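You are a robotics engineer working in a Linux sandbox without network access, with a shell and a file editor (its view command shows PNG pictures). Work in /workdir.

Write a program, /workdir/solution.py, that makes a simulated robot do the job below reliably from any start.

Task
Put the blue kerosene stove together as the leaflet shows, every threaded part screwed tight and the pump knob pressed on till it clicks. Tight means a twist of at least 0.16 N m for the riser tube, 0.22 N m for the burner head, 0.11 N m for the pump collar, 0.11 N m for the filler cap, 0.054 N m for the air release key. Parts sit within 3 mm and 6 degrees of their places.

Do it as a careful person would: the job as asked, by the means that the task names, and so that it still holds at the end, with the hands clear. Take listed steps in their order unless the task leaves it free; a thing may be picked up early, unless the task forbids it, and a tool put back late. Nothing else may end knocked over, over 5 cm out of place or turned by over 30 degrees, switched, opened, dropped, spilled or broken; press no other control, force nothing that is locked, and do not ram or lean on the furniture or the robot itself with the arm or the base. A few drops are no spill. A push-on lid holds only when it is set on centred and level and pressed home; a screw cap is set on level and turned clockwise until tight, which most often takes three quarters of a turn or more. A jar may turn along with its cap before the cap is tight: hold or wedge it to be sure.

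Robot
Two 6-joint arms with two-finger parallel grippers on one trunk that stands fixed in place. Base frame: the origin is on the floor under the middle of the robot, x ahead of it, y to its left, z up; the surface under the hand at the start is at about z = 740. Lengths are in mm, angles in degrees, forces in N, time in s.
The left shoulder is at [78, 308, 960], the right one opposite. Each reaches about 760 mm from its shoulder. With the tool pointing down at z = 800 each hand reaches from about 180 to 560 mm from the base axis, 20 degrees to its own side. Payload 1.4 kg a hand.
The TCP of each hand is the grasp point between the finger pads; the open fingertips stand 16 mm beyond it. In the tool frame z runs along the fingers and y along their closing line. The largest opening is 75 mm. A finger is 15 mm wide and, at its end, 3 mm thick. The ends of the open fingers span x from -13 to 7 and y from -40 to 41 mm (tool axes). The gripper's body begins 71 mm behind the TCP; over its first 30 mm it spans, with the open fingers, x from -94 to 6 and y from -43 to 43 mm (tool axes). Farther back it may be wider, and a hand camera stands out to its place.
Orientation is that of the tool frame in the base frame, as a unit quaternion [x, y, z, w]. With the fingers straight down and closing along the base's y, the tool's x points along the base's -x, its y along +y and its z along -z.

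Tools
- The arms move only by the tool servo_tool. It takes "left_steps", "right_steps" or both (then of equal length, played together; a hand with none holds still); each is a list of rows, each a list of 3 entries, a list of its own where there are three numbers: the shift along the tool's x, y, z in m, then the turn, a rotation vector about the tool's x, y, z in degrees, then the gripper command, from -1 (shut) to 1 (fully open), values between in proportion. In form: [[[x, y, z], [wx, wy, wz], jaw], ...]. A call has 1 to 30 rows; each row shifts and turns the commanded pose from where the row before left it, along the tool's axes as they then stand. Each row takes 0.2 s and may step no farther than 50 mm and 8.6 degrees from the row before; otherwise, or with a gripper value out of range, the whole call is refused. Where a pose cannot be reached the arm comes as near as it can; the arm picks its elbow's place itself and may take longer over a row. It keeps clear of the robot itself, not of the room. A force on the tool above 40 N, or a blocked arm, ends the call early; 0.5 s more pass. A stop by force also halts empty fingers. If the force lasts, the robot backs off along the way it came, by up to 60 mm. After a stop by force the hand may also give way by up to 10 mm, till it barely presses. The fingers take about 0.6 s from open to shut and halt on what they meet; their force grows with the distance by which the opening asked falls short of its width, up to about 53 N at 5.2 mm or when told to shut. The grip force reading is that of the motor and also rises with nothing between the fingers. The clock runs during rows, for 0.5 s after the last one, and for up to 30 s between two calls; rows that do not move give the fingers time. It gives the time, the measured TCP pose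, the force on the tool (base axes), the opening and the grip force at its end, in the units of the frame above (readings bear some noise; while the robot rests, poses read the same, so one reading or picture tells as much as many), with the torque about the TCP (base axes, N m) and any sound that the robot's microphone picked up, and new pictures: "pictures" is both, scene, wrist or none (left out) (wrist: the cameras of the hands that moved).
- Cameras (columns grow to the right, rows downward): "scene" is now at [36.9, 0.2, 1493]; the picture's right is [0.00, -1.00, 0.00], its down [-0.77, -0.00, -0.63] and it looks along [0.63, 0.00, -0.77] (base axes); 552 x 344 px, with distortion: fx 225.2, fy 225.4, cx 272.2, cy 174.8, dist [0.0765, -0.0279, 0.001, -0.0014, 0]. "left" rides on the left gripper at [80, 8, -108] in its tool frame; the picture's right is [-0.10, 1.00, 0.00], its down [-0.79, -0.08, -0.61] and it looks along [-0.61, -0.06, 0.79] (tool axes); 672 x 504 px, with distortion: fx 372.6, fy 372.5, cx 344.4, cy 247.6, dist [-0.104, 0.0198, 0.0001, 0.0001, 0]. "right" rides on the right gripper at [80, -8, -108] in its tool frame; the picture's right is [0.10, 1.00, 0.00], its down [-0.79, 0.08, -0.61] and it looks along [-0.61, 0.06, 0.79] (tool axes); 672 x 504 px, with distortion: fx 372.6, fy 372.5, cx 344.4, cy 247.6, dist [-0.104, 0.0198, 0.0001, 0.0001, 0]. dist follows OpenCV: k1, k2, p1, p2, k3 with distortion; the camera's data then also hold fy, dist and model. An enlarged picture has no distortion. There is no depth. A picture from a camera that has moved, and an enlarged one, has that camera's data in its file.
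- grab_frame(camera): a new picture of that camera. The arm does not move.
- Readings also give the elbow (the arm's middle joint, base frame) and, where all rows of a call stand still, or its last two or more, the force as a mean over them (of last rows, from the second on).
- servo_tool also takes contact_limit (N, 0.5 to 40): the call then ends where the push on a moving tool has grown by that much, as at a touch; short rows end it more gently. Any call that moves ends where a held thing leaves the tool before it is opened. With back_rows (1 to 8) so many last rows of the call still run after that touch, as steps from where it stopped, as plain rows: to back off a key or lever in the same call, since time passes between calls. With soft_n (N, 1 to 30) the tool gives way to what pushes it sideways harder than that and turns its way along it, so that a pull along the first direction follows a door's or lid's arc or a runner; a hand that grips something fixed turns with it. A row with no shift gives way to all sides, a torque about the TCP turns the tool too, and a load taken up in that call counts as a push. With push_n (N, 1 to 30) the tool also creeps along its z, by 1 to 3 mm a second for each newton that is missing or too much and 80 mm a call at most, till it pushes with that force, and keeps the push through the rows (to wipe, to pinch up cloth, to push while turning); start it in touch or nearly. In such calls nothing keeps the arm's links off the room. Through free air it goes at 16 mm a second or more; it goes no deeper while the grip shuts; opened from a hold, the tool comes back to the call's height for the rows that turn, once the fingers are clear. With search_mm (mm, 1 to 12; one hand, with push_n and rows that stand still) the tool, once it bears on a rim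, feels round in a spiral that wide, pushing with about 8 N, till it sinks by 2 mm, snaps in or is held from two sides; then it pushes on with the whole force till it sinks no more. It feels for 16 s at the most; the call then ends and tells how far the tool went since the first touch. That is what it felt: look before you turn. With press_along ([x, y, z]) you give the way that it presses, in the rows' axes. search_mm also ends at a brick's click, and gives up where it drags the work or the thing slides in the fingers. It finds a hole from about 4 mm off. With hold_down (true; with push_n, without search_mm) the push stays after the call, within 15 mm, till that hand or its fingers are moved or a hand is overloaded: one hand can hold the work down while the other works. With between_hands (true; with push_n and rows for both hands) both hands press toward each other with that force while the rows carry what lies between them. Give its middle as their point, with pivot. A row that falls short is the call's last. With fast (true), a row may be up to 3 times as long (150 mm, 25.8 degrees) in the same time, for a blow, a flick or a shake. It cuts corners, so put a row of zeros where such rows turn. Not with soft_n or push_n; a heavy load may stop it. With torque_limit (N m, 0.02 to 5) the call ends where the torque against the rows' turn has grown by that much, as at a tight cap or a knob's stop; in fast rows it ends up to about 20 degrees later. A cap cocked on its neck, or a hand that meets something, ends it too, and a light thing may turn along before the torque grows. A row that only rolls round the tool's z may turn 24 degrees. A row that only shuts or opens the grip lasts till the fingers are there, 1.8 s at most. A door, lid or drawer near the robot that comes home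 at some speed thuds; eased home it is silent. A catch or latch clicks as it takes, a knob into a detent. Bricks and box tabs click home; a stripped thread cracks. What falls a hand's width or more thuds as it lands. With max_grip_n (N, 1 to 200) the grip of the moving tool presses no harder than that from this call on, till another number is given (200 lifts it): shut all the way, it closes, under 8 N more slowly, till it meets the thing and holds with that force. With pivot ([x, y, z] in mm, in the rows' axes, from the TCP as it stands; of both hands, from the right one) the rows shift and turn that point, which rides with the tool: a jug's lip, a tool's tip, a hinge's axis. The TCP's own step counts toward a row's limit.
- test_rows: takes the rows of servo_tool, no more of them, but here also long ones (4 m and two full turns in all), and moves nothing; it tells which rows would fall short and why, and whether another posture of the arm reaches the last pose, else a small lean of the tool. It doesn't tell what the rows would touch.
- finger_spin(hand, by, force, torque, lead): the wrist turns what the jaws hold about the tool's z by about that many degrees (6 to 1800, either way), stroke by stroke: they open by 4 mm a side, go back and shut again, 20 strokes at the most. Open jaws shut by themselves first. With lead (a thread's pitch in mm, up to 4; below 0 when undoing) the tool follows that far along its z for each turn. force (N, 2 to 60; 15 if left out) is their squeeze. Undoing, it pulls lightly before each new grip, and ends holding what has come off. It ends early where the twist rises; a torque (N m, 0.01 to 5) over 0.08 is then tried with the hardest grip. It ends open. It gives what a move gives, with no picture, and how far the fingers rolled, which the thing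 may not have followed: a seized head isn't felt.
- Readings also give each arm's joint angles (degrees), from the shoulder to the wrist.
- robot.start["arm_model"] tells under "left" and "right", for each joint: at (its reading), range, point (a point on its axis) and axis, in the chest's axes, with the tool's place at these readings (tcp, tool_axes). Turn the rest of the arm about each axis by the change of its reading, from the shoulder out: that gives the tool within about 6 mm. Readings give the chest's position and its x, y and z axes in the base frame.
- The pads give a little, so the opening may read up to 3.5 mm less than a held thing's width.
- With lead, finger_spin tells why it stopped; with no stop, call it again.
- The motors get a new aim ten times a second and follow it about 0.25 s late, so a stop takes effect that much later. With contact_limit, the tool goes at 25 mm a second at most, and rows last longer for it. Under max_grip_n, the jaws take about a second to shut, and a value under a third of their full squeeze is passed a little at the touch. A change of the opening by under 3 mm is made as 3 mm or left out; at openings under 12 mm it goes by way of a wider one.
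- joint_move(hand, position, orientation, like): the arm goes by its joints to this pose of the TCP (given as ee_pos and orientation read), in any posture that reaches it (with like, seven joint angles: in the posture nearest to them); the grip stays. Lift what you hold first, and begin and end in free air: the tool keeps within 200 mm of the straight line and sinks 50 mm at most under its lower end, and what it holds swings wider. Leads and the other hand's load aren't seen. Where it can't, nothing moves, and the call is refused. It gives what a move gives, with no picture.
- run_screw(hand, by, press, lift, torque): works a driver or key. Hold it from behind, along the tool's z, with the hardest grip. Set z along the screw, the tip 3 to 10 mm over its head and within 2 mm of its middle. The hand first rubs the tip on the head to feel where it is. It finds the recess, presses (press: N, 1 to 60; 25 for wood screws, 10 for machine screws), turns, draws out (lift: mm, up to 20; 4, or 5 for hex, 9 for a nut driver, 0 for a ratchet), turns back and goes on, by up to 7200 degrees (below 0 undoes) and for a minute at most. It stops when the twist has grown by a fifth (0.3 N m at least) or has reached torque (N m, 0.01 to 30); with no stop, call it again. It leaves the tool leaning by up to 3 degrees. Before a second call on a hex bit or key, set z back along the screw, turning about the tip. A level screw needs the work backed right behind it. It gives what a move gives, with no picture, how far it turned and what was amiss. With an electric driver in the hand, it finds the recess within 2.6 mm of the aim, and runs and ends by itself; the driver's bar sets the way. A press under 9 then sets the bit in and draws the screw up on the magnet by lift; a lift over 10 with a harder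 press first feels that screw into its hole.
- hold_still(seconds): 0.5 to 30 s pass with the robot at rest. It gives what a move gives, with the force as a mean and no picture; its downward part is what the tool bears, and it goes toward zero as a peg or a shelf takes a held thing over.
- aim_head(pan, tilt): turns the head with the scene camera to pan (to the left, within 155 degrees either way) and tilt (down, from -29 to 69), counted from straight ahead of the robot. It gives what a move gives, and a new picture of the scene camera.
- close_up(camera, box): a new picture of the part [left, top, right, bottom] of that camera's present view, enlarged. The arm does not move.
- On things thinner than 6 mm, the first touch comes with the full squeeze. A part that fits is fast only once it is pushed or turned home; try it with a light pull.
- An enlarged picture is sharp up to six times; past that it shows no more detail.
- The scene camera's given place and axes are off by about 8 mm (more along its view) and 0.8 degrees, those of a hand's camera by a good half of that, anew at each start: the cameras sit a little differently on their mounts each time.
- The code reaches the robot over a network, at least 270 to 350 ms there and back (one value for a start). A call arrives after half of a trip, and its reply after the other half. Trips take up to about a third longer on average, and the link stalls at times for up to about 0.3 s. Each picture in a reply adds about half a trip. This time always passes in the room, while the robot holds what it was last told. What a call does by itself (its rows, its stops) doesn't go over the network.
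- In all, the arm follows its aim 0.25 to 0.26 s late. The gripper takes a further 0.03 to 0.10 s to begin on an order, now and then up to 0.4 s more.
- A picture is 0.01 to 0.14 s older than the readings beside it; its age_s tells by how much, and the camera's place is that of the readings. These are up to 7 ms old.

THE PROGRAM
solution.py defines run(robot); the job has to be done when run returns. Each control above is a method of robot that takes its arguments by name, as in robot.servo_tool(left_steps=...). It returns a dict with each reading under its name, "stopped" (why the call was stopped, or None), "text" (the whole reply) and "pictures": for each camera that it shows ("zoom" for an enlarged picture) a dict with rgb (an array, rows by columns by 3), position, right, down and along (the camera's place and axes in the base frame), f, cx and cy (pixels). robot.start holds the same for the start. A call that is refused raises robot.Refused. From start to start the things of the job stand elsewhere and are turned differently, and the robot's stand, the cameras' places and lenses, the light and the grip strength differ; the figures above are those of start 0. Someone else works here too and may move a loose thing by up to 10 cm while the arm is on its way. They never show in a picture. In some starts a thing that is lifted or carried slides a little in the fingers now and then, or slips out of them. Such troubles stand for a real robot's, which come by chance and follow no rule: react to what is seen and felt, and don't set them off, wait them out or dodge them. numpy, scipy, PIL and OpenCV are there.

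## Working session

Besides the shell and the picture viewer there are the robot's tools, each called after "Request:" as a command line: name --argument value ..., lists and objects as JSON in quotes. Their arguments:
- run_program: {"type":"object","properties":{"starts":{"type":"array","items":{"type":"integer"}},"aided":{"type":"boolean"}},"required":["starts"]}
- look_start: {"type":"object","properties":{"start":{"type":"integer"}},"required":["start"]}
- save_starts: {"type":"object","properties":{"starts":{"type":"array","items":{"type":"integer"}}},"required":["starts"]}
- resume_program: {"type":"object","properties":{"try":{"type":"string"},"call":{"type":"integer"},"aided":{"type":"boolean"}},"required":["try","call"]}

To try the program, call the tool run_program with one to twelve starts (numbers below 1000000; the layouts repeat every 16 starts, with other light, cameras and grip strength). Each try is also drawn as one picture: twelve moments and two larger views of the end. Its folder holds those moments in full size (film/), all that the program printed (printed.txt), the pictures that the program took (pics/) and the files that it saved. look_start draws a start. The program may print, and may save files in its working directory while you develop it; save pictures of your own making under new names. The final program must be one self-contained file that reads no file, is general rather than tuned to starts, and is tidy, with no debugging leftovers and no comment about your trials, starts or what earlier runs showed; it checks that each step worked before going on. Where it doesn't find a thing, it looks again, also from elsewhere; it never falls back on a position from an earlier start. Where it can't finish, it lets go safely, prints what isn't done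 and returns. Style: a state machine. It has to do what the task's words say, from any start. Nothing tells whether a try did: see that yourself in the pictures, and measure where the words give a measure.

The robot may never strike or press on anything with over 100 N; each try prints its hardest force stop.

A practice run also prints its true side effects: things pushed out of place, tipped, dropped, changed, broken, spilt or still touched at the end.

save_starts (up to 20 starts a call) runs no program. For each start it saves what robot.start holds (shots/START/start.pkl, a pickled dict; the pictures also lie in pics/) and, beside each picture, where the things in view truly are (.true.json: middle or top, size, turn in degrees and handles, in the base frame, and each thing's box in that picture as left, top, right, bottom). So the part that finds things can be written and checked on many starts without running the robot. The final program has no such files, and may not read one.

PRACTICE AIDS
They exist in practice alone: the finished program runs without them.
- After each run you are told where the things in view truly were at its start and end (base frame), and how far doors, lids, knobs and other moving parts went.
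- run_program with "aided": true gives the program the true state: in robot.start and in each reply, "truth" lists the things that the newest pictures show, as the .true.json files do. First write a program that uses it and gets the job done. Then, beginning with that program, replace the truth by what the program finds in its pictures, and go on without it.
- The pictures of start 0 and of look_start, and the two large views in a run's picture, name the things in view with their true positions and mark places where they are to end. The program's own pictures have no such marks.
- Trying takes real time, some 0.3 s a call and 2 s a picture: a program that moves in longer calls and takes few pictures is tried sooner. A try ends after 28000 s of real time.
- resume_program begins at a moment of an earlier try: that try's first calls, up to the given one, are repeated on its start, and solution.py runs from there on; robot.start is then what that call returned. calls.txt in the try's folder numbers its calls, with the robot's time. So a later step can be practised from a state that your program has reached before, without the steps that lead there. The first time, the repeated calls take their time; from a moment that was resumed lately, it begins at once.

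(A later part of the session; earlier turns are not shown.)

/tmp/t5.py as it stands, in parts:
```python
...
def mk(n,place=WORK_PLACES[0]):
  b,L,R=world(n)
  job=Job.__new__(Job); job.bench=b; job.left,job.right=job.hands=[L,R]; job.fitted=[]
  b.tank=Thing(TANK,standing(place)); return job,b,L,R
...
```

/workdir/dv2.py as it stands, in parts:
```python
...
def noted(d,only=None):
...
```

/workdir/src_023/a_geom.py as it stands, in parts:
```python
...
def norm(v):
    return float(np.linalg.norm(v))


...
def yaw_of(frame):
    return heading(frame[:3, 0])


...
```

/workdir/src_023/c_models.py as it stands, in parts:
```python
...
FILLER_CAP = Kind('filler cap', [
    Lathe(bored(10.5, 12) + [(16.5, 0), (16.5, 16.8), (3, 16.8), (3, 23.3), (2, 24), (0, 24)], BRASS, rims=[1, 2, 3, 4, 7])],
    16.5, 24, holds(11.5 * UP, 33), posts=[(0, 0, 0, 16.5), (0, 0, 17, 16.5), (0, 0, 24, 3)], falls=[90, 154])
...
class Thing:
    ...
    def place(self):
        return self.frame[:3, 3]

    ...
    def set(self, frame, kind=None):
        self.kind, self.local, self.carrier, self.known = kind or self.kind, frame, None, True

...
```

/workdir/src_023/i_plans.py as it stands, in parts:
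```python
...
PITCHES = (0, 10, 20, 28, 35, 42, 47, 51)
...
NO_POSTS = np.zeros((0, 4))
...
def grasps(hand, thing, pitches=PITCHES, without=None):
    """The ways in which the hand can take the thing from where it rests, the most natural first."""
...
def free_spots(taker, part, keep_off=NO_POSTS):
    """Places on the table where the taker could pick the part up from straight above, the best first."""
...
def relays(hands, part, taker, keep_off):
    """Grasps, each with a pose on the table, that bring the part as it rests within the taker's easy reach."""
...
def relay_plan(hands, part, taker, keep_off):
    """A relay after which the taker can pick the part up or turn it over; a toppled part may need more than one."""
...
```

```bash
cd /workdir; cat src/i_plans.py; grep -vE "  land |  wrist|  shove" runs/023_start403/dev.txt | awk '$1+0>115 && $1+0<200' | cut -c1-160 | head -50
```

```text
from h_hand import *


# ---------------------------------------------------------------------------
# Choosing grasps, free spots and the tank's way
# ---------------------------------------------------------------------------

PITCHES = (0, 10, 20, 28, 35, 42, 47, 51)
TURNING_PITCHES = range(-36, 49, 12)
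HOVER = 18.0
NO_POSTS = np.zeros((0, 4))


class Grasp:
    """A way to hold a thing: local is the tool's pose in the thing's frame, grip the upright part's in the tool's."""

    def __init__(self, hand, thing, hold, width, pitch, room=26):
        self.hand, self.thing, self.width, self.pitch = hand, thing, width, pitch
        self.local, self.rest = hold @ pose(rotation=tool_axes(0, pitch)) @ pose(-PINCH), thing.kind.rest
        self.grip = inverse(self.local) @ self.rest
        self.carrier, self.origin = thing.carrier, thing.local
        self.jaw = min(width + room, OPEN)
        self.back = 38.0 if thing.kind is LEG else max(50.0, thing.kind.height - hold[2, 3] + 32)

    @property
    def tool(self):
        return self.thing.frame @ self.local

    def before(self, distance):
        return self.tool @ pose(-distance * UP)

    @property
    def lifted(self):
        return shifted(self.tool, (37 if self.carrier.kind is RACK else 42) * UP) if self.carrier else self.before(self.back)


def grasps(hand, thing, pitches=PITCHES, without=None):
    """The ways in which the hand can take the thing from where it rests, the most natural first."""
    posts, found = hand.bench.posts([thing, without]), []
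    posts = posts[posts[:, 2] > thing.place[2] + 0.5]
    for (hold, width), pitch in product(thing.kind.holds, pitches):
        for room in (26, 12):
            grasp = Grasp(hand, thing, hold, width, pitch, room)
            stops = (grasp.tool, grasp.before(grasp.back / 2), grasp.before(grasp.back), grasp.lifted)
            if not all(hand.reaches(tool, 1) for tool in stops):
                break
            gap = min(hand.gap(tool, hand.outline(grasp.jaw), posts) for tool in stops)
            if gap > 3:
                roll = hand.joints_for(grasp.tool)[5]
                found.append((abs(pitch) + 0.15 * abs(roll) + 3 * (max(14 - gap, 0) + 26 - room), grasp))
                break
    return [grasp for _, grasp in sorted(found, key=lambda pair: pair[0])]


def nearest_first(hands, point):
    return sorted(hands, key=lambda hand: norm(point - hand.base))


class Seat:
    """A part's place in the tank's frame.

    The part meets its mate entry above there and is free of everything at clear; from drop it falls home by itself.
    It goes in best when tipped by tip and set down short by run_up. A peg goes into its mate, others go over theirs.
    A threaded part takes about turns degrees, with a squeeze at which the fingers slip once it is tight.
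    """

    def __init__(self, kind, local, entry, tip, run_up, peg=False, turns=0, squeeze=0.0, clear=0.0, drop=4.5):
        self.kind, self.local, self.entry, self.tip, self.run_up, self.peg = kind, local, entry, tip, run_up, peg
        self.turns, self.squeeze, self.threaded = turns, squeeze, turns > 0
        self.clear, self.drop = max(clear, entry), drop
        self.yaws = (0,) if kind is LEG else range(0, 360, 90 if kind is RING else 15)
        self.pitches = (0,) if self.threaded else PITCHES if kind in (LEG, RING, PLUNGER) else PITCHES[:2]


def placings(hand, frame, yaws, grip, width, heights, without):
    """Poses of a held part at frame, turned by one of yaws, that the hand can bring it to from heights above."""
    posts, outline, found = hand.bench.posts(without), hand.outline(width + 10), []
    for yaw in yaws:
        goal = frame @ flat_pose((0, 0, 0), yaw)
        tools = [shifted(goal, height * UP) @ inverse(grip) for height in heights]
        if all(hand.reaches(tool, 1) for tool in tools):
            gap = hand.gap(tools[0], outline, posts)
            if gap > -1:
                found.append((goal, hand.joints_for(tools[0])[5], gap))
    return found


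def stroke_range(options):
    """Of the placings of a threaded part, the longest run of neighbouring rolls."""
    runs = []
    for option in sorted((option for option in options if option[2] > 4), key=lambda option: option[1]):
        if not runs or option[1] - runs[-1][-1][1] > 24:
            runs.append([])
        runs[-1].append(option)
    return max(runs, key=len, default=[])


def seatings(hand, part, seat, grip, width):
    """Poses in which the hand can bring a part to its seat, the best first."""
    frame = hand.bench.tank.frame @ seat.local
    options = placings(hand, frame, seat.yaws, grip, width, (0 if seat.threaded else 4, seat.entry - 3), [part])
    across = np.cross(UP, toward(heading(hand.base - frame[:3, 3])))

    def hovers(goal):
        tools = [nudged(goal, np.r_[0, 0, seat.clear + HOVER, tip * across]) @ inverse(grip) for tip in (0, seat.tip)]
        return any(hand.reaches(tool, 1) for tool in tools)
    if seat.threaded:
        run = [goal for goal, _, _ in stroke_range(options)]
        return run if len(run) > max(part.kind.period, 75) / 15 and hovers(run[len(run) // 2]) else []
    options.sort(key=lambda option: 0.1 * abs(option[1]) - min(option[2], 12))
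    return [goal for goal, _, gap in options if hovers(goal) and (gap > 5 or seat.kind is not LEG)]


def is_firm(grasp):
    """The key can be carried by the ends of its wing, but not turned so."""
    return grasp.thing.kind is not KEY or grasp.width < 10


def is_handy(hand, part, without=None):
    """Whether the part stands upright where the hand can take it firmly from straight above."""
    return not part.kind.angle and any(map(is_firm, grasps(hand, part, (0,), without)))


def grasp_for_seat(hands, part, seat, pitches=None):
    """A grasp in which a hand can take an upright part straight to its seat, or None."""
    for hand in nearest_first(hands, part.place) if part.kind is seat.kind else ():
        useless = set()
        for grasp in filter(is_firm, grasps(hand, part, pitches or seat.pitches)):
            sort = (grasp.pitch, round(yaw_of(grasp.local)) if part.kind is LEG else 0)
            if sort not in useless and seatings(hand, part, seat, grasp.grip, grasp.width):
                return grasp
            useless.add(sort)


def free_spots(taker, part, keep_off=NO_POSTS):
    """Places on the table where the taker could pick the part up from straight above, the best first."""
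    posts, found = np.vstack([taker.bench.posts([part]), keep_off]), []
    size = part.kind.reach if part.kind.angle else part.kind.radius
    for x, y in product(range(245, 520, 15), range(-555, 600, 15)):
        spot = vec(x, y, TABLE)
        if 250 < norm((spot - taker.base)[:2]) < 455 and x - size > 225:
            gap = gap_between(np.r_[spot, size][None], posts)
            if gap > 30:
                found.append((0.1 * norm(spot - part.place) - min(gap, 75), spot))
    return [spot for _, spot in sorted(found, key=lambda pair: pair[0])]


def landings(grasp, spot, attitude):
    """The poses in which the part can be set down at a spot, in this attitude but at any yaw; the best first.

    A part that lies is best laid across the arm's way, where the hand can lean toward either of its ends.
    """
    hand, outward = grasp.hand, unit((spot - grasp.hand.base) * (1, 1, 0))
    options = placings(hand, pose(spot), range(0, 360, 20), grasp.grip @ inverse(attitude), grasp.width + 10, (0, 40),
                       [grasp.thing])
    axis = attitude[:3, 2] / max(norm(attitude[:2, 2]), 0.25)
    options.sort(key=lambda option: abs(option[1]) + 300 * (outward @ option[0][:3, :3] @ axis) ** 2)
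    return [goal @ attitude for goal, _, gap in options if gap > 6]


def turnings(hand, part, without=None):
    """The grasps of a toppled part, each with an attitude from which it falls into a more upright way of resting."""
    kind, options = part.kind, []
    for grasp in grasps(hand, part, TURNING_PITCHES, without) if kind.angle and kind.upright not in LONG_KINDS else ():
        for pitch in range(-48, 61, 6):
            attitude = kind.upright.grounded(tool_axes(0, pitch) @ grasp.grip[:3, :3])
            tool = shifted(attitude, TABLE * UP) @ inverse(grasp.grip)
            if lean_of(attitude) < max(17, kind.angle - 73) and hand.gap(tool, hand.outline(OPEN), NO_POSTS) > 7:
                options.append((lean_of(attitude) + 0.1 * (abs(grasp.pitch) + abs(pitch)), grasp, attitude))
    return options


def turning_plan(hands, part, keep_off):
    """A grasp and a pose on the table that bring a toppled part nearer to standing upright, or None."""
    options = sorted((option for hand in hands for option in turnings(hand, part)), key=lambda option: option[0])
    spots = {hand: free_spots(hand, part, keep_off)[:40:5] for hand in hands if options}
    for _, grasp, attitude in options[:12]:
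        for spot in spots[grasp.hand]:
            for goal in landings(grasp, spot, attitude)[:1]:
                return grasp, goal


def relays(hands, part, taker, keep_off):
    """Grasps, each with a pose on the table, that bring the part as it rests within the taker's easy reach."""
    spots = free_spots(taker, part, keep_off)
    for hand, pitch in product(nearest_first(hands, part.place), PITCHES):
        within = [spot for spot in spots if 240 + 3 * pitch < norm((spot - hand.base)[:2]) < 465 + 4.2 * pitch]
        for spot, grasp in product(within[:24:3], grasps(hand, part, (pitch,))[:2] if within else ()):
            for goal in landings(grasp, spot, grasp.rest)[:2 if part.kind.angle else 1]:
                yield grasp, goal


def relay_plan(hands, part, taker, keep_off):
    """A relay after which the taker can pick the part up or turn it over; a toppled part may need more than one."""
    tried = []
    for grasp, goal in islice(relays(hands, part, taker, keep_off), 16 if part.kind.angle else None):
        landed = Thing(part.kind, goal @ inverse(part.kind.rest))
        if turnings(taker, landed, part) if part.kind.angle else is_handy(taker, landed, part):
            return grasp, goal
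        tried.append((grasp, goal))
    return next(iter(tried), None) if part.kind.angle else None


def swing(grasp, pitch):
    """The grips that a long part, taken where it lay, goes through as the hand swings round it to this pitch."""
    angle = pitch - heading(-grasp.grip[[2, 0], 2])
    turned = nudged(grasp.grip, vec(0, 0, 0, 0, angle, 0), PINCH)
    slide = PINCH - apply(turned, grasp.thing.kind.upright.holds[-1][0][:3, 3])
    return [nudged(grasp.grip, part * np.r_[slide, 0, angle, 0], PINCH) for part in np.linspace(0, 1, int(abs(angle) / 5) + 2)]


def raising_plan(hands, part, seat):
    """For a long part that lies: a grasp, a pose to stand it in, and the swing to a grip fit for its seat; or None."""
    for hand in nearest_first(hands, part.place) if part.kind.angle and seat.kind in LONG_KINDS else ():
        spots = free_spots(hand, Thing(seat.kind, part.frame))[:120:6]
        for grasp, pitch in product(grasps(hand, part, TURNING_PITCHES), PITCHES):
            grips = swing(grasp, pitch)
            for spot in spots if seatings(hand, part, seat, grips[-1], grasp.width) else ():
                for goal in landings(grasp, spot, np.eye(4)):
                    if all(hand.reaches(goal @ inverse(grip), 2) for grip in grips):
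                        return grasp, goal, grips


def rake_plan(hand, part):
    """Tool poses for a stroke of the shut fingers that draws a far part nearer, from behind it or on its top; or None."""
    outward, depth = unit((part.place - hand.base) * (1, 1, 0)), min(10, part.kind.height - 4)
    posts, outline = hand.bench.posts([part]), hand.outline(0)
    for beyond, pitch, roll in product(np.arange(part.kind.radius + 12, -5, -2), (40, 50, 56, 62, 66, 69), (0, 90, -90)):
        tip = part.place + beyond * outward + (part.kind.height - depth) * UP
        hook = pose(tip, tool_axes(heading(outward), pitch, roll)) @ pose(-15.5 * UP)
        stroke = [shifted(hook, -back * outward + height * UP) for back, height in ((0, depth + 20), (0, 0), (45, 0), (90, 0))]
        if all(hand.reaches(tool) and hand.gap(tool, outline, posts) > -4 for tool in stroke):
            return stroke


WORK_PLACES = [(322, 40, -90), (324, 28, -90), (324, 50, -90), (326, 38, -98), (332, 16, -96), (347, 18, -80)]
BASE_POSTS = TANK.posts[:4]


def drawback(place, hand, seat):
    """What speaks against a work place: that the hand could not bring a leg to this seat there, or only just."""
    bench, tank, cost = hand.bench, hand.bench.tank, 8 * WORK_PLACES.index(place)
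    bench.tank = Thing(TANK, standing(place))
    for hand.reserve, penalty in ((4, 100), (0, 200)):
        cost += penalty * (not any(grasp_for_seat([hand], part, seat) for part in bench.load_of(bench.rack)))
    bench.tank = tank
    return cost


class Haul:
    """A way for the tank to a work place, bowed to the side by bow."""

    def __init__(self, start, place, bow):
        self.start, self.place, self.bow = start @ pose(TANK.middle), place, bow
        self.twist = twist_between(self.start, standing(place) @ pose(TANK.middle))
        self.length = norm(self.twist[:3]) + abs(bow) + 2 * abs(self.twist[5])
        self.frames = [self.at(part) for part in np.linspace(0, 1, 9)]
        self.swept = np.vstack([np.c_[apply(frame, BASE_POSTS[:, :3]), BASE_POSTS[:, 3]] for frame in self.frames])
        self.grips, self.righting = {}, {}

    def at(self, part):
        aside = vec(0, self.bow * math.sin(math.pi * part), 0)
        return shifted(nudged(self.start, self.twist * part), aside) @ pose(-TANK.middle)

    def gap_to(self, thing):
        return gap_between(np.c_[self.swept[:, :2], np.full(len(self.swept), TABLE), self.swept[:, 3]], thing.posts)

    def choose_grip(self, hand, holds, pitches, posts, righting):
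        """The most upright grip that the hand can keep all the way; righting, it ends upright."""
        outline = hand.outline(45)
        for pitch in pitches:
            for hold in holds:
                local = hold @ pose(rotation=tool_axes(0, pitch)) @ pose(-PINCH)
                self.grips[hand], self.righting[hand] = local, pitch * righting
                tools = [self.tool(hand, local, part) for part in np.linspace(0, 1, 9)]
                tools.append(tools[0] @ pose(-45 * UP))
                if all(hand.reaches(tool, 2) and hand.gap(tool, outline, posts) > 16 for tool in tools):
                    return True
        return False

    def tool(self, hand, grip, part):
        return self.at(part) @ grip @ nudged(np.eye(4), vec(0, 0, 0, 0, part * self.righting[hand], 0), PINCH)


def haul_plan(bench, left, right, drawbacks):
    """The way to a work place that disturbs the least, with the loose parts that stand in it, or None."""
    posts = np.vstack([TRUNK] + [thing.posts for thing in (bench.rack, *bench.load_of(bench.rack))])
    options = []
    for place, cost in drawbacks.items():
        for bow in (0, 18, 36, -18, -36, -70, -105):
            haul = Haul(bench.tank.frame, place, bow)
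            room = haul.gap_to(bench.rack)
            in_way = [part for part in bench.loose if haul.gap_to(part) < 20]
            if room > 12:
                options.append((cost + 30 * len(in_way) + 0.1 * abs(bow) + 3 * max(32 - room, 0), haul, in_way))
    natural = heading(apply(bench.tank.frame, BARREL) - right.base) - yaw_of(bench.tank.frame)
    barrel = [flat_pose(BARREL - 7 * UP, natural + yaw) for yaw in (0, -15, 15)]
    socket = [SOCKETS[1] @ flat_pose(-12 * UP, 270)]
    for _, haul, in_way in sorted(options, key=lambda option: option[0]):
        if (haul.choose_grip(left, socket, (0, 15, 25, 35, 45, 55), posts, True)
                and haul.choose_grip(right, barrel, (35, 45, 55), posts, False)):
            return haul, in_way
118s c54 p20 sight tank 6.7 [.75 -.98 .22 -.12 -.20 .03] .90 308
121s c55 p20 place_at ([1.7 -.48 -1.9])
123s c56 p20 tank grips (17.2 21.8)
124s c57 p20 drag .05 ([-.21 .05 1.5] [-.30 -.15 5.4]) ([.00 .00 2.0] [.00 .00 2.0]) (T [541.4 105.3] -92.0 0)
126s c58 p20 drag .16 ([-1.7 -.05 2.8] [-2.1 -.79 6.6]) ([-10.3 -1.1 .59] [-8.5 -1.7 -1.4]) (T [534.0 106.3] -90.0 0)
128s c59 p20 drag .22 ([-4.0 -.48 4.6] [-7.7 -3.2 10.3]) ([-17.6 -3.8 .30] [-20.9 -6.9 -2.2]) (T [514.6 102.3] -88.0 0)
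130s c60 p20 drag .32 ([-5.1 -.75 5.4] [-11.1 -4.7 13.3]) ([-8.5 -2.1 .16] [-17.5 -5.7 -2.5]) (T [487.2 94.1] -86.0 0)
131s c61 p20 drag .49 ([-5.1 -.80 5.4] [-11.1 -4.6 14.0]) ([-.31 -.33 -.31] [-10.1 -2.2 -2.7]) (T [456.0 84.0] -85.0 0)
133s c62 p20 drag .69 ([-5.0 -.94 5.0] [-11.1 -4.6 14.0]) ([.90 -.90 -.67] [-6.2 -1.7 -2.2]) (T [413.3 66.5] -81.0 0)
135s c63 p20 drag .88 ([-4.3 -1.5 4.1] [-10.8 -5.3 14.0]) ([7.0 -4.5 -1.1] [-2.5 -7.8 -1.9]) (T [379.0 40.0] -79.0 0)
136s c64 p20 drag 1.0 ([-3.7 -1.7 3.3] [-10.6 -5.7 14.0]) ([6.4 -2.0 -1.1] [-.74 -3.9 -.89]) (T [356.8 20.8] -78.0 0)
152s c71 p21 sight tank 40.0 [-4.1 .77 .77 -.08 .74 1.1] .99 270
152s c71 p21 adopt ()
156s c73 p22 sight tank 6.2 [3.9 .24 2.1 .08 -.02 -.05] .99 368
156s c73 p22 adopt ()
160s c75 p23 sight tank 5 [2.0 -.20 .36 .11 .03 .16] .99 316
160s c75 p23 adopt ((r head 0 .96 2))
169s c78 p24 sight tank 7.0 [2.5 4.8 2.1 .67 .07 -.02] .99 398
169s c78 p24 adopt ((collar 0 .91 6) (er cap 0 .94 9))
173s c80 p25 sight tank 5.2 [-.39 -3.7 1.2 -.14 -.00 -.35] .98 349
173s c80 p25 adopt ()
177s c82 p26 sight tank 5.6 [.65 -3.9 1.2 .00 .18 -.37] .97 330
177s c82 p26 adopt ((ng cup 0 .88 4) (collar 0 .84 14) (er cap 0 .98 6))
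177s c82 p26 tank [339.7 17.6 740.0] -78.6 (T [356.8 20.8] -78.0 0) (True True True True True)
177s c82 p26 STATE lay_out
177s c82 p26 STATE fetch
177s c82 p26 ===== filler cap 116MB
177s c82 p26 SETBACK Trouble('the filler cap is out of reach')
177s c82 p26 STATE recover
186s c84 p26 STATE resume
186s c84 p26 STATE fetch
186s c84 p26 ===== filler cap 116MB
186s c84 p26 SETBACK Trouble('the filler cap is out of reach')
186s c84 p26 STATE recover
189s c86 p26 STATE resume
189s c86 p26 STATE fetch
189s c86 p26 ===== filler cap 116MB
189s c86 p26 SETBACK Trouble('the filler cap is out of reach')
189s c86 p26 STATE recover
192s c88 p26 STATE resume
192s c88 p26 STATE fetch
192s c88 p26 ===== filler cap 116MB
192s c88 p26 SETBACK Trouble('the filler cap is out of reach')
192s c88 p26 STATE recover
195s c90 p26 STATE resume
195s c90 p26 STATE fetch
195s c90 p26 ===== filler cap 116MB
195s c90 p26 SETBACK Trouble('the filler cap is out of reach')
195s c90 p26 STATE recover
198s c92 p26 STATE resume
```

```bash
cd /workdir; cat tp.py | head -60; cat /tmp/t5.py; head -30 runs/023_start403/dev.txt | cut -c1-170
```

```text
import sys; sys.path[:0]=['/workdir','/workdir/src']
from l_job import *
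import pickle,json,glob,time
KINDS={k.name:k for k in list(globals().values()) if isinstance(k,Kind) and not k.angle}
class R: pass
def world(n):
    r=R(); r.start=pickle.load(open(f'/workdir/shots/{n}/start.pkl','rb'))
    tr={}
    for f in glob.glob(f'/workdir/shots/{n}/pics/*.true.json'):
        for t in json.load(open(f))['things']: tr[t['name']]=t
    b=Bench(r); L=Hand(r,'left',b); Rr=Hand(r,'right',b)
    t=tr['stove tank']; b.tank=Tank(b.belief,standing([*(vec(*t['centre'])-68.3*toward(t['yaw']))[:2],t['yaw']]))
    t=tr['stove leg rack']; b.rack=Thing(RACK,flat_pose(vec(*t['centre'][:2],740)-12.4*toward(t['yaw']+90),t['yaw']))
    for p in b.parts:
        if p.kind.name in tr: t=tr[p.kind.name]; p.set(flat_pose((*t['centre'][:2],740),t['yaw']))
    b.parts+=[Thing(LEG,l,b.rack) for l in RACK_LEGS]+[Thing(PLUNGER,RACK_PLUNGER,b.rack)]
    return b,L,Rr
if __name__=='__main__':
  for n in range(16):
    b,L,Rr=world(n); t=time.time(); D={p:drawback(p,L,SEATS[5]) for p in WORK_PLACES}; t1=time.time()-t; p=haul_plan(b,L,Rr,D)
    if not p: print(n,'NONE',b.tank.place,b.rack.place); continue
    h,way=p; e=h.at(1)
    print(n,len(b.parts),b.tank.place[:2],e[:2,3],round(yaw_of(e)),h.bow,round(h.gap_to(b.rack)),[p.kind.name[-6:] for p in way],[(round(yaw_of(g@pose(rotation=TOOL_DOWN))),round(180-lean_of(g))) for g in h.grips.values()],round(t1,1),round(time.time()-t,1),list(D.values()))
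import sys; sys.path.insert(0,'/workdir')
from tp import *
import devtap; from devtap import fmt; devtap.DEV.say=lambda *a:None
def mk(n,place=WORK_PLACES[0]):
  b,L,R=world(n)
  job=Job.__new__(Job); job.bench=b; job.left,job.right=job.hands=[L,R]; job.fitted=[]
  b.tank=Thing(TANK,standing(place)); return job,b,L,R
if __name__=='__main__':
 for n in range(16):
  job,b,L,R=mk(n); out=[]
  for s in SEATS:
    for p in job.parts_for(s):
      if p.carrier is None and p.kind is not RING:
        t=time.time()
        if gap_between(np.r_[p.place,p.kind.radius][None],b.tank.posts)<20: continue
        if not grasp_for_seat(job.hands,p,s):
          pl=relay_plan(job.hands,p,job.fitter_of(p),NO_POSTS)
          h=nearest_first(job.hands,p.place)[0]
          out.append(f"{p.kind.name[-6:]} r{norm((p.place-h.base)[:2]):.0f} "+(f"{pl[0].hand.side[0]}{pl[0].pitch}" if pl else 'NONE rake '+str(bool(rake_plan(h,p))))+f' {time.time()-t:.1f}s')
  print(n,' | '.join(out),flush=True)
0s c0 p3 STATE survey
4s c8 p9 adopt ((r head 0 .94 876) (ng cup 0 .89 918) (r tube 0 .95 867) (er cap 0 .98 980) (collar 0 .94 941) (se key 0 .82 922) (er cap 0 .97 907) (er cap 0 .94 978) (p
4s c8 p9 STATE calibrate
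17s c10 p10 left fingers [-1.5 .13 1.8] .92
21s c12 p11 sight tank 103.1 [24.2 -4.9 10.8 -.84 -4.3 .30] .98 376
24s c14 p12 sight tank 17.6 [-.33 -3.1 .46 -.51 -.02 -.58] .99 369
32s c17 p13 right fingers [-.17 1.4 5.2] .96
36s c19 p14 sight tank 94.1 [24.0 17.6 10.4 2.0 -3.6 -1.6] .99 369
40s c21 p15 sight tank 18.0 [.16 5.4 1.2 .82 -.19 .42] 1.0 349
48s c24 p16 sight rack 9.0 [.02 1.1 -.90 .60 1.1 .53] .95 346
48s c24 p16 drawbacks (100 108 116 124 132 40)
48s c24 p16 STATE clear_way
48s c24 p16 haul (347 18 -80) 18 (burner head riser tube)
60s c27 p17 adopt ((r head 0 .86 8) (r tube 0 .84 8) (collar 0 .96 11) (er cap 0 .97 10) (p knob 0 .83 13))
60s c27 p17 sight burner head 6.0 [.19 1.7 -2.8 .01 -.05 .33] 1.0 78
60s c27 p17 before right burner head 0 -30.5 [-6.7 4.4 .00 .00 .00 -.00]
66s c30 p17 place_at ([.02 2.9 -1.7] [-.04 .31 -1.5])
67s c31 p17 shut 49.2 [.42 .32 -1.1] (T [344.7 -122.4] .00 47.0 -17.0 1)
78s c36 p17 put burner head 0 [321.8 -300.1 740.0] (T [410.2 -191.2] .00 46.0 -59.0 0)
78s c36 p17 STATE resume
78s c36 p17 STATE clear_way
78s c36 p17 haul (347 18 -80) 18 (riser tube)
82s c38 p18 adopt ((r head 0 .98 5) (ng cup 0 .92 6) (r tube 0 .96 5) (se key 0 .93 8))
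82s c38 p18 sight riser tube 6.0 [.48 .78 -.18 -.77 -.13 4.3] 1.0 71
82s c38 p18 before right riser tube 0 63.9 [1.6 -3.3 .00 .00 .00 1.9]
86s c40 p18 place_at ([-1.5 1.1 .20])
88s c41 p18 shut 24.8 [-1.8 1.4 .21] (T [279.3 -111.7] .00 57.0 17.0 0)
101s c46 p18 put riser tube 0 [290.5 -421.9 740.0] (T [533.2 -217.9] .00 57.0 33.0 0)
101s c46 p18 STATE resume
101s c46 p18 STATE clear_way
```

```bash
cd /workdir; cat > /tmp/a.py <<'EOF'
import sys; sys.path[:0]=['/workdir','/workdir/src','/tmp']
from dv2 import *
from t5 import *
V=noted('023_start403',[26])
for t in V[26].things: print(t.kind.name,t.place.round(),round(yaw_of(t.frame)))
job,b,L,R=mk(3,(339.7,17.6,-78.6))
for p in b.parts:
    if p.carrier is None:
        p.set(next(t.frame for t in V[26].things if t.kind is p.kind))
f=next(p for p in b.parts if p.kind is FILLER_CAP)
S=free_spots(R,f); print(len(S),[tuple(s[:2]) for s in S if norm((s-L.base)[:2])<700])
print([(p,len(grasps(L,f,(p,)))) for p in PITCHES])
print([(g.pitch,goal[:2,3]) for g,goal in relays([L,R],f,R,NO_POSTS)])
print(relay_plan([L,R],f,R,NO_POSTS))
EOF
python3 /tmp/a.py
```

```text
tank [340.  18. 740.] -78
rack [457. 338. 740.] -117
burner head [ 321. -303.  740.] -40
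priming cup [ 471. -253.  740.] 0
riser tube [ 290. -422.  740.] 60
filler cap [412. 492. 740.] 0
pump collar [ 468. -319.  740.] 0
air release key [ 386. -380.  740.] 126
inner burner cap [ 474. -188.  740.] 0
outer burner cap [ 598. -196.  740.] 0
pump knob [ 564. -304.  740.] 0
pot ring [652. 355. 740.] 12
leg [446. 316. 749.] 153
leg [469. 360. 749.] 153
leg [491. 405. 749.] 153
pump plunger [424. 271. 750.] -117
133 [(np.float64(395.0), np.float64(-270.0)), (np.float64(395.0), np.float64(-285.0)), (np.float64(395.0), np.float64(-255.0)), (np.float64(395.0), np.float64(-300.0))]
[(0, 16), (10, 14), (20, 12), (28, 11), (35, 11), (42, 11), (47, 9), (51, 9)]
[]
None
```

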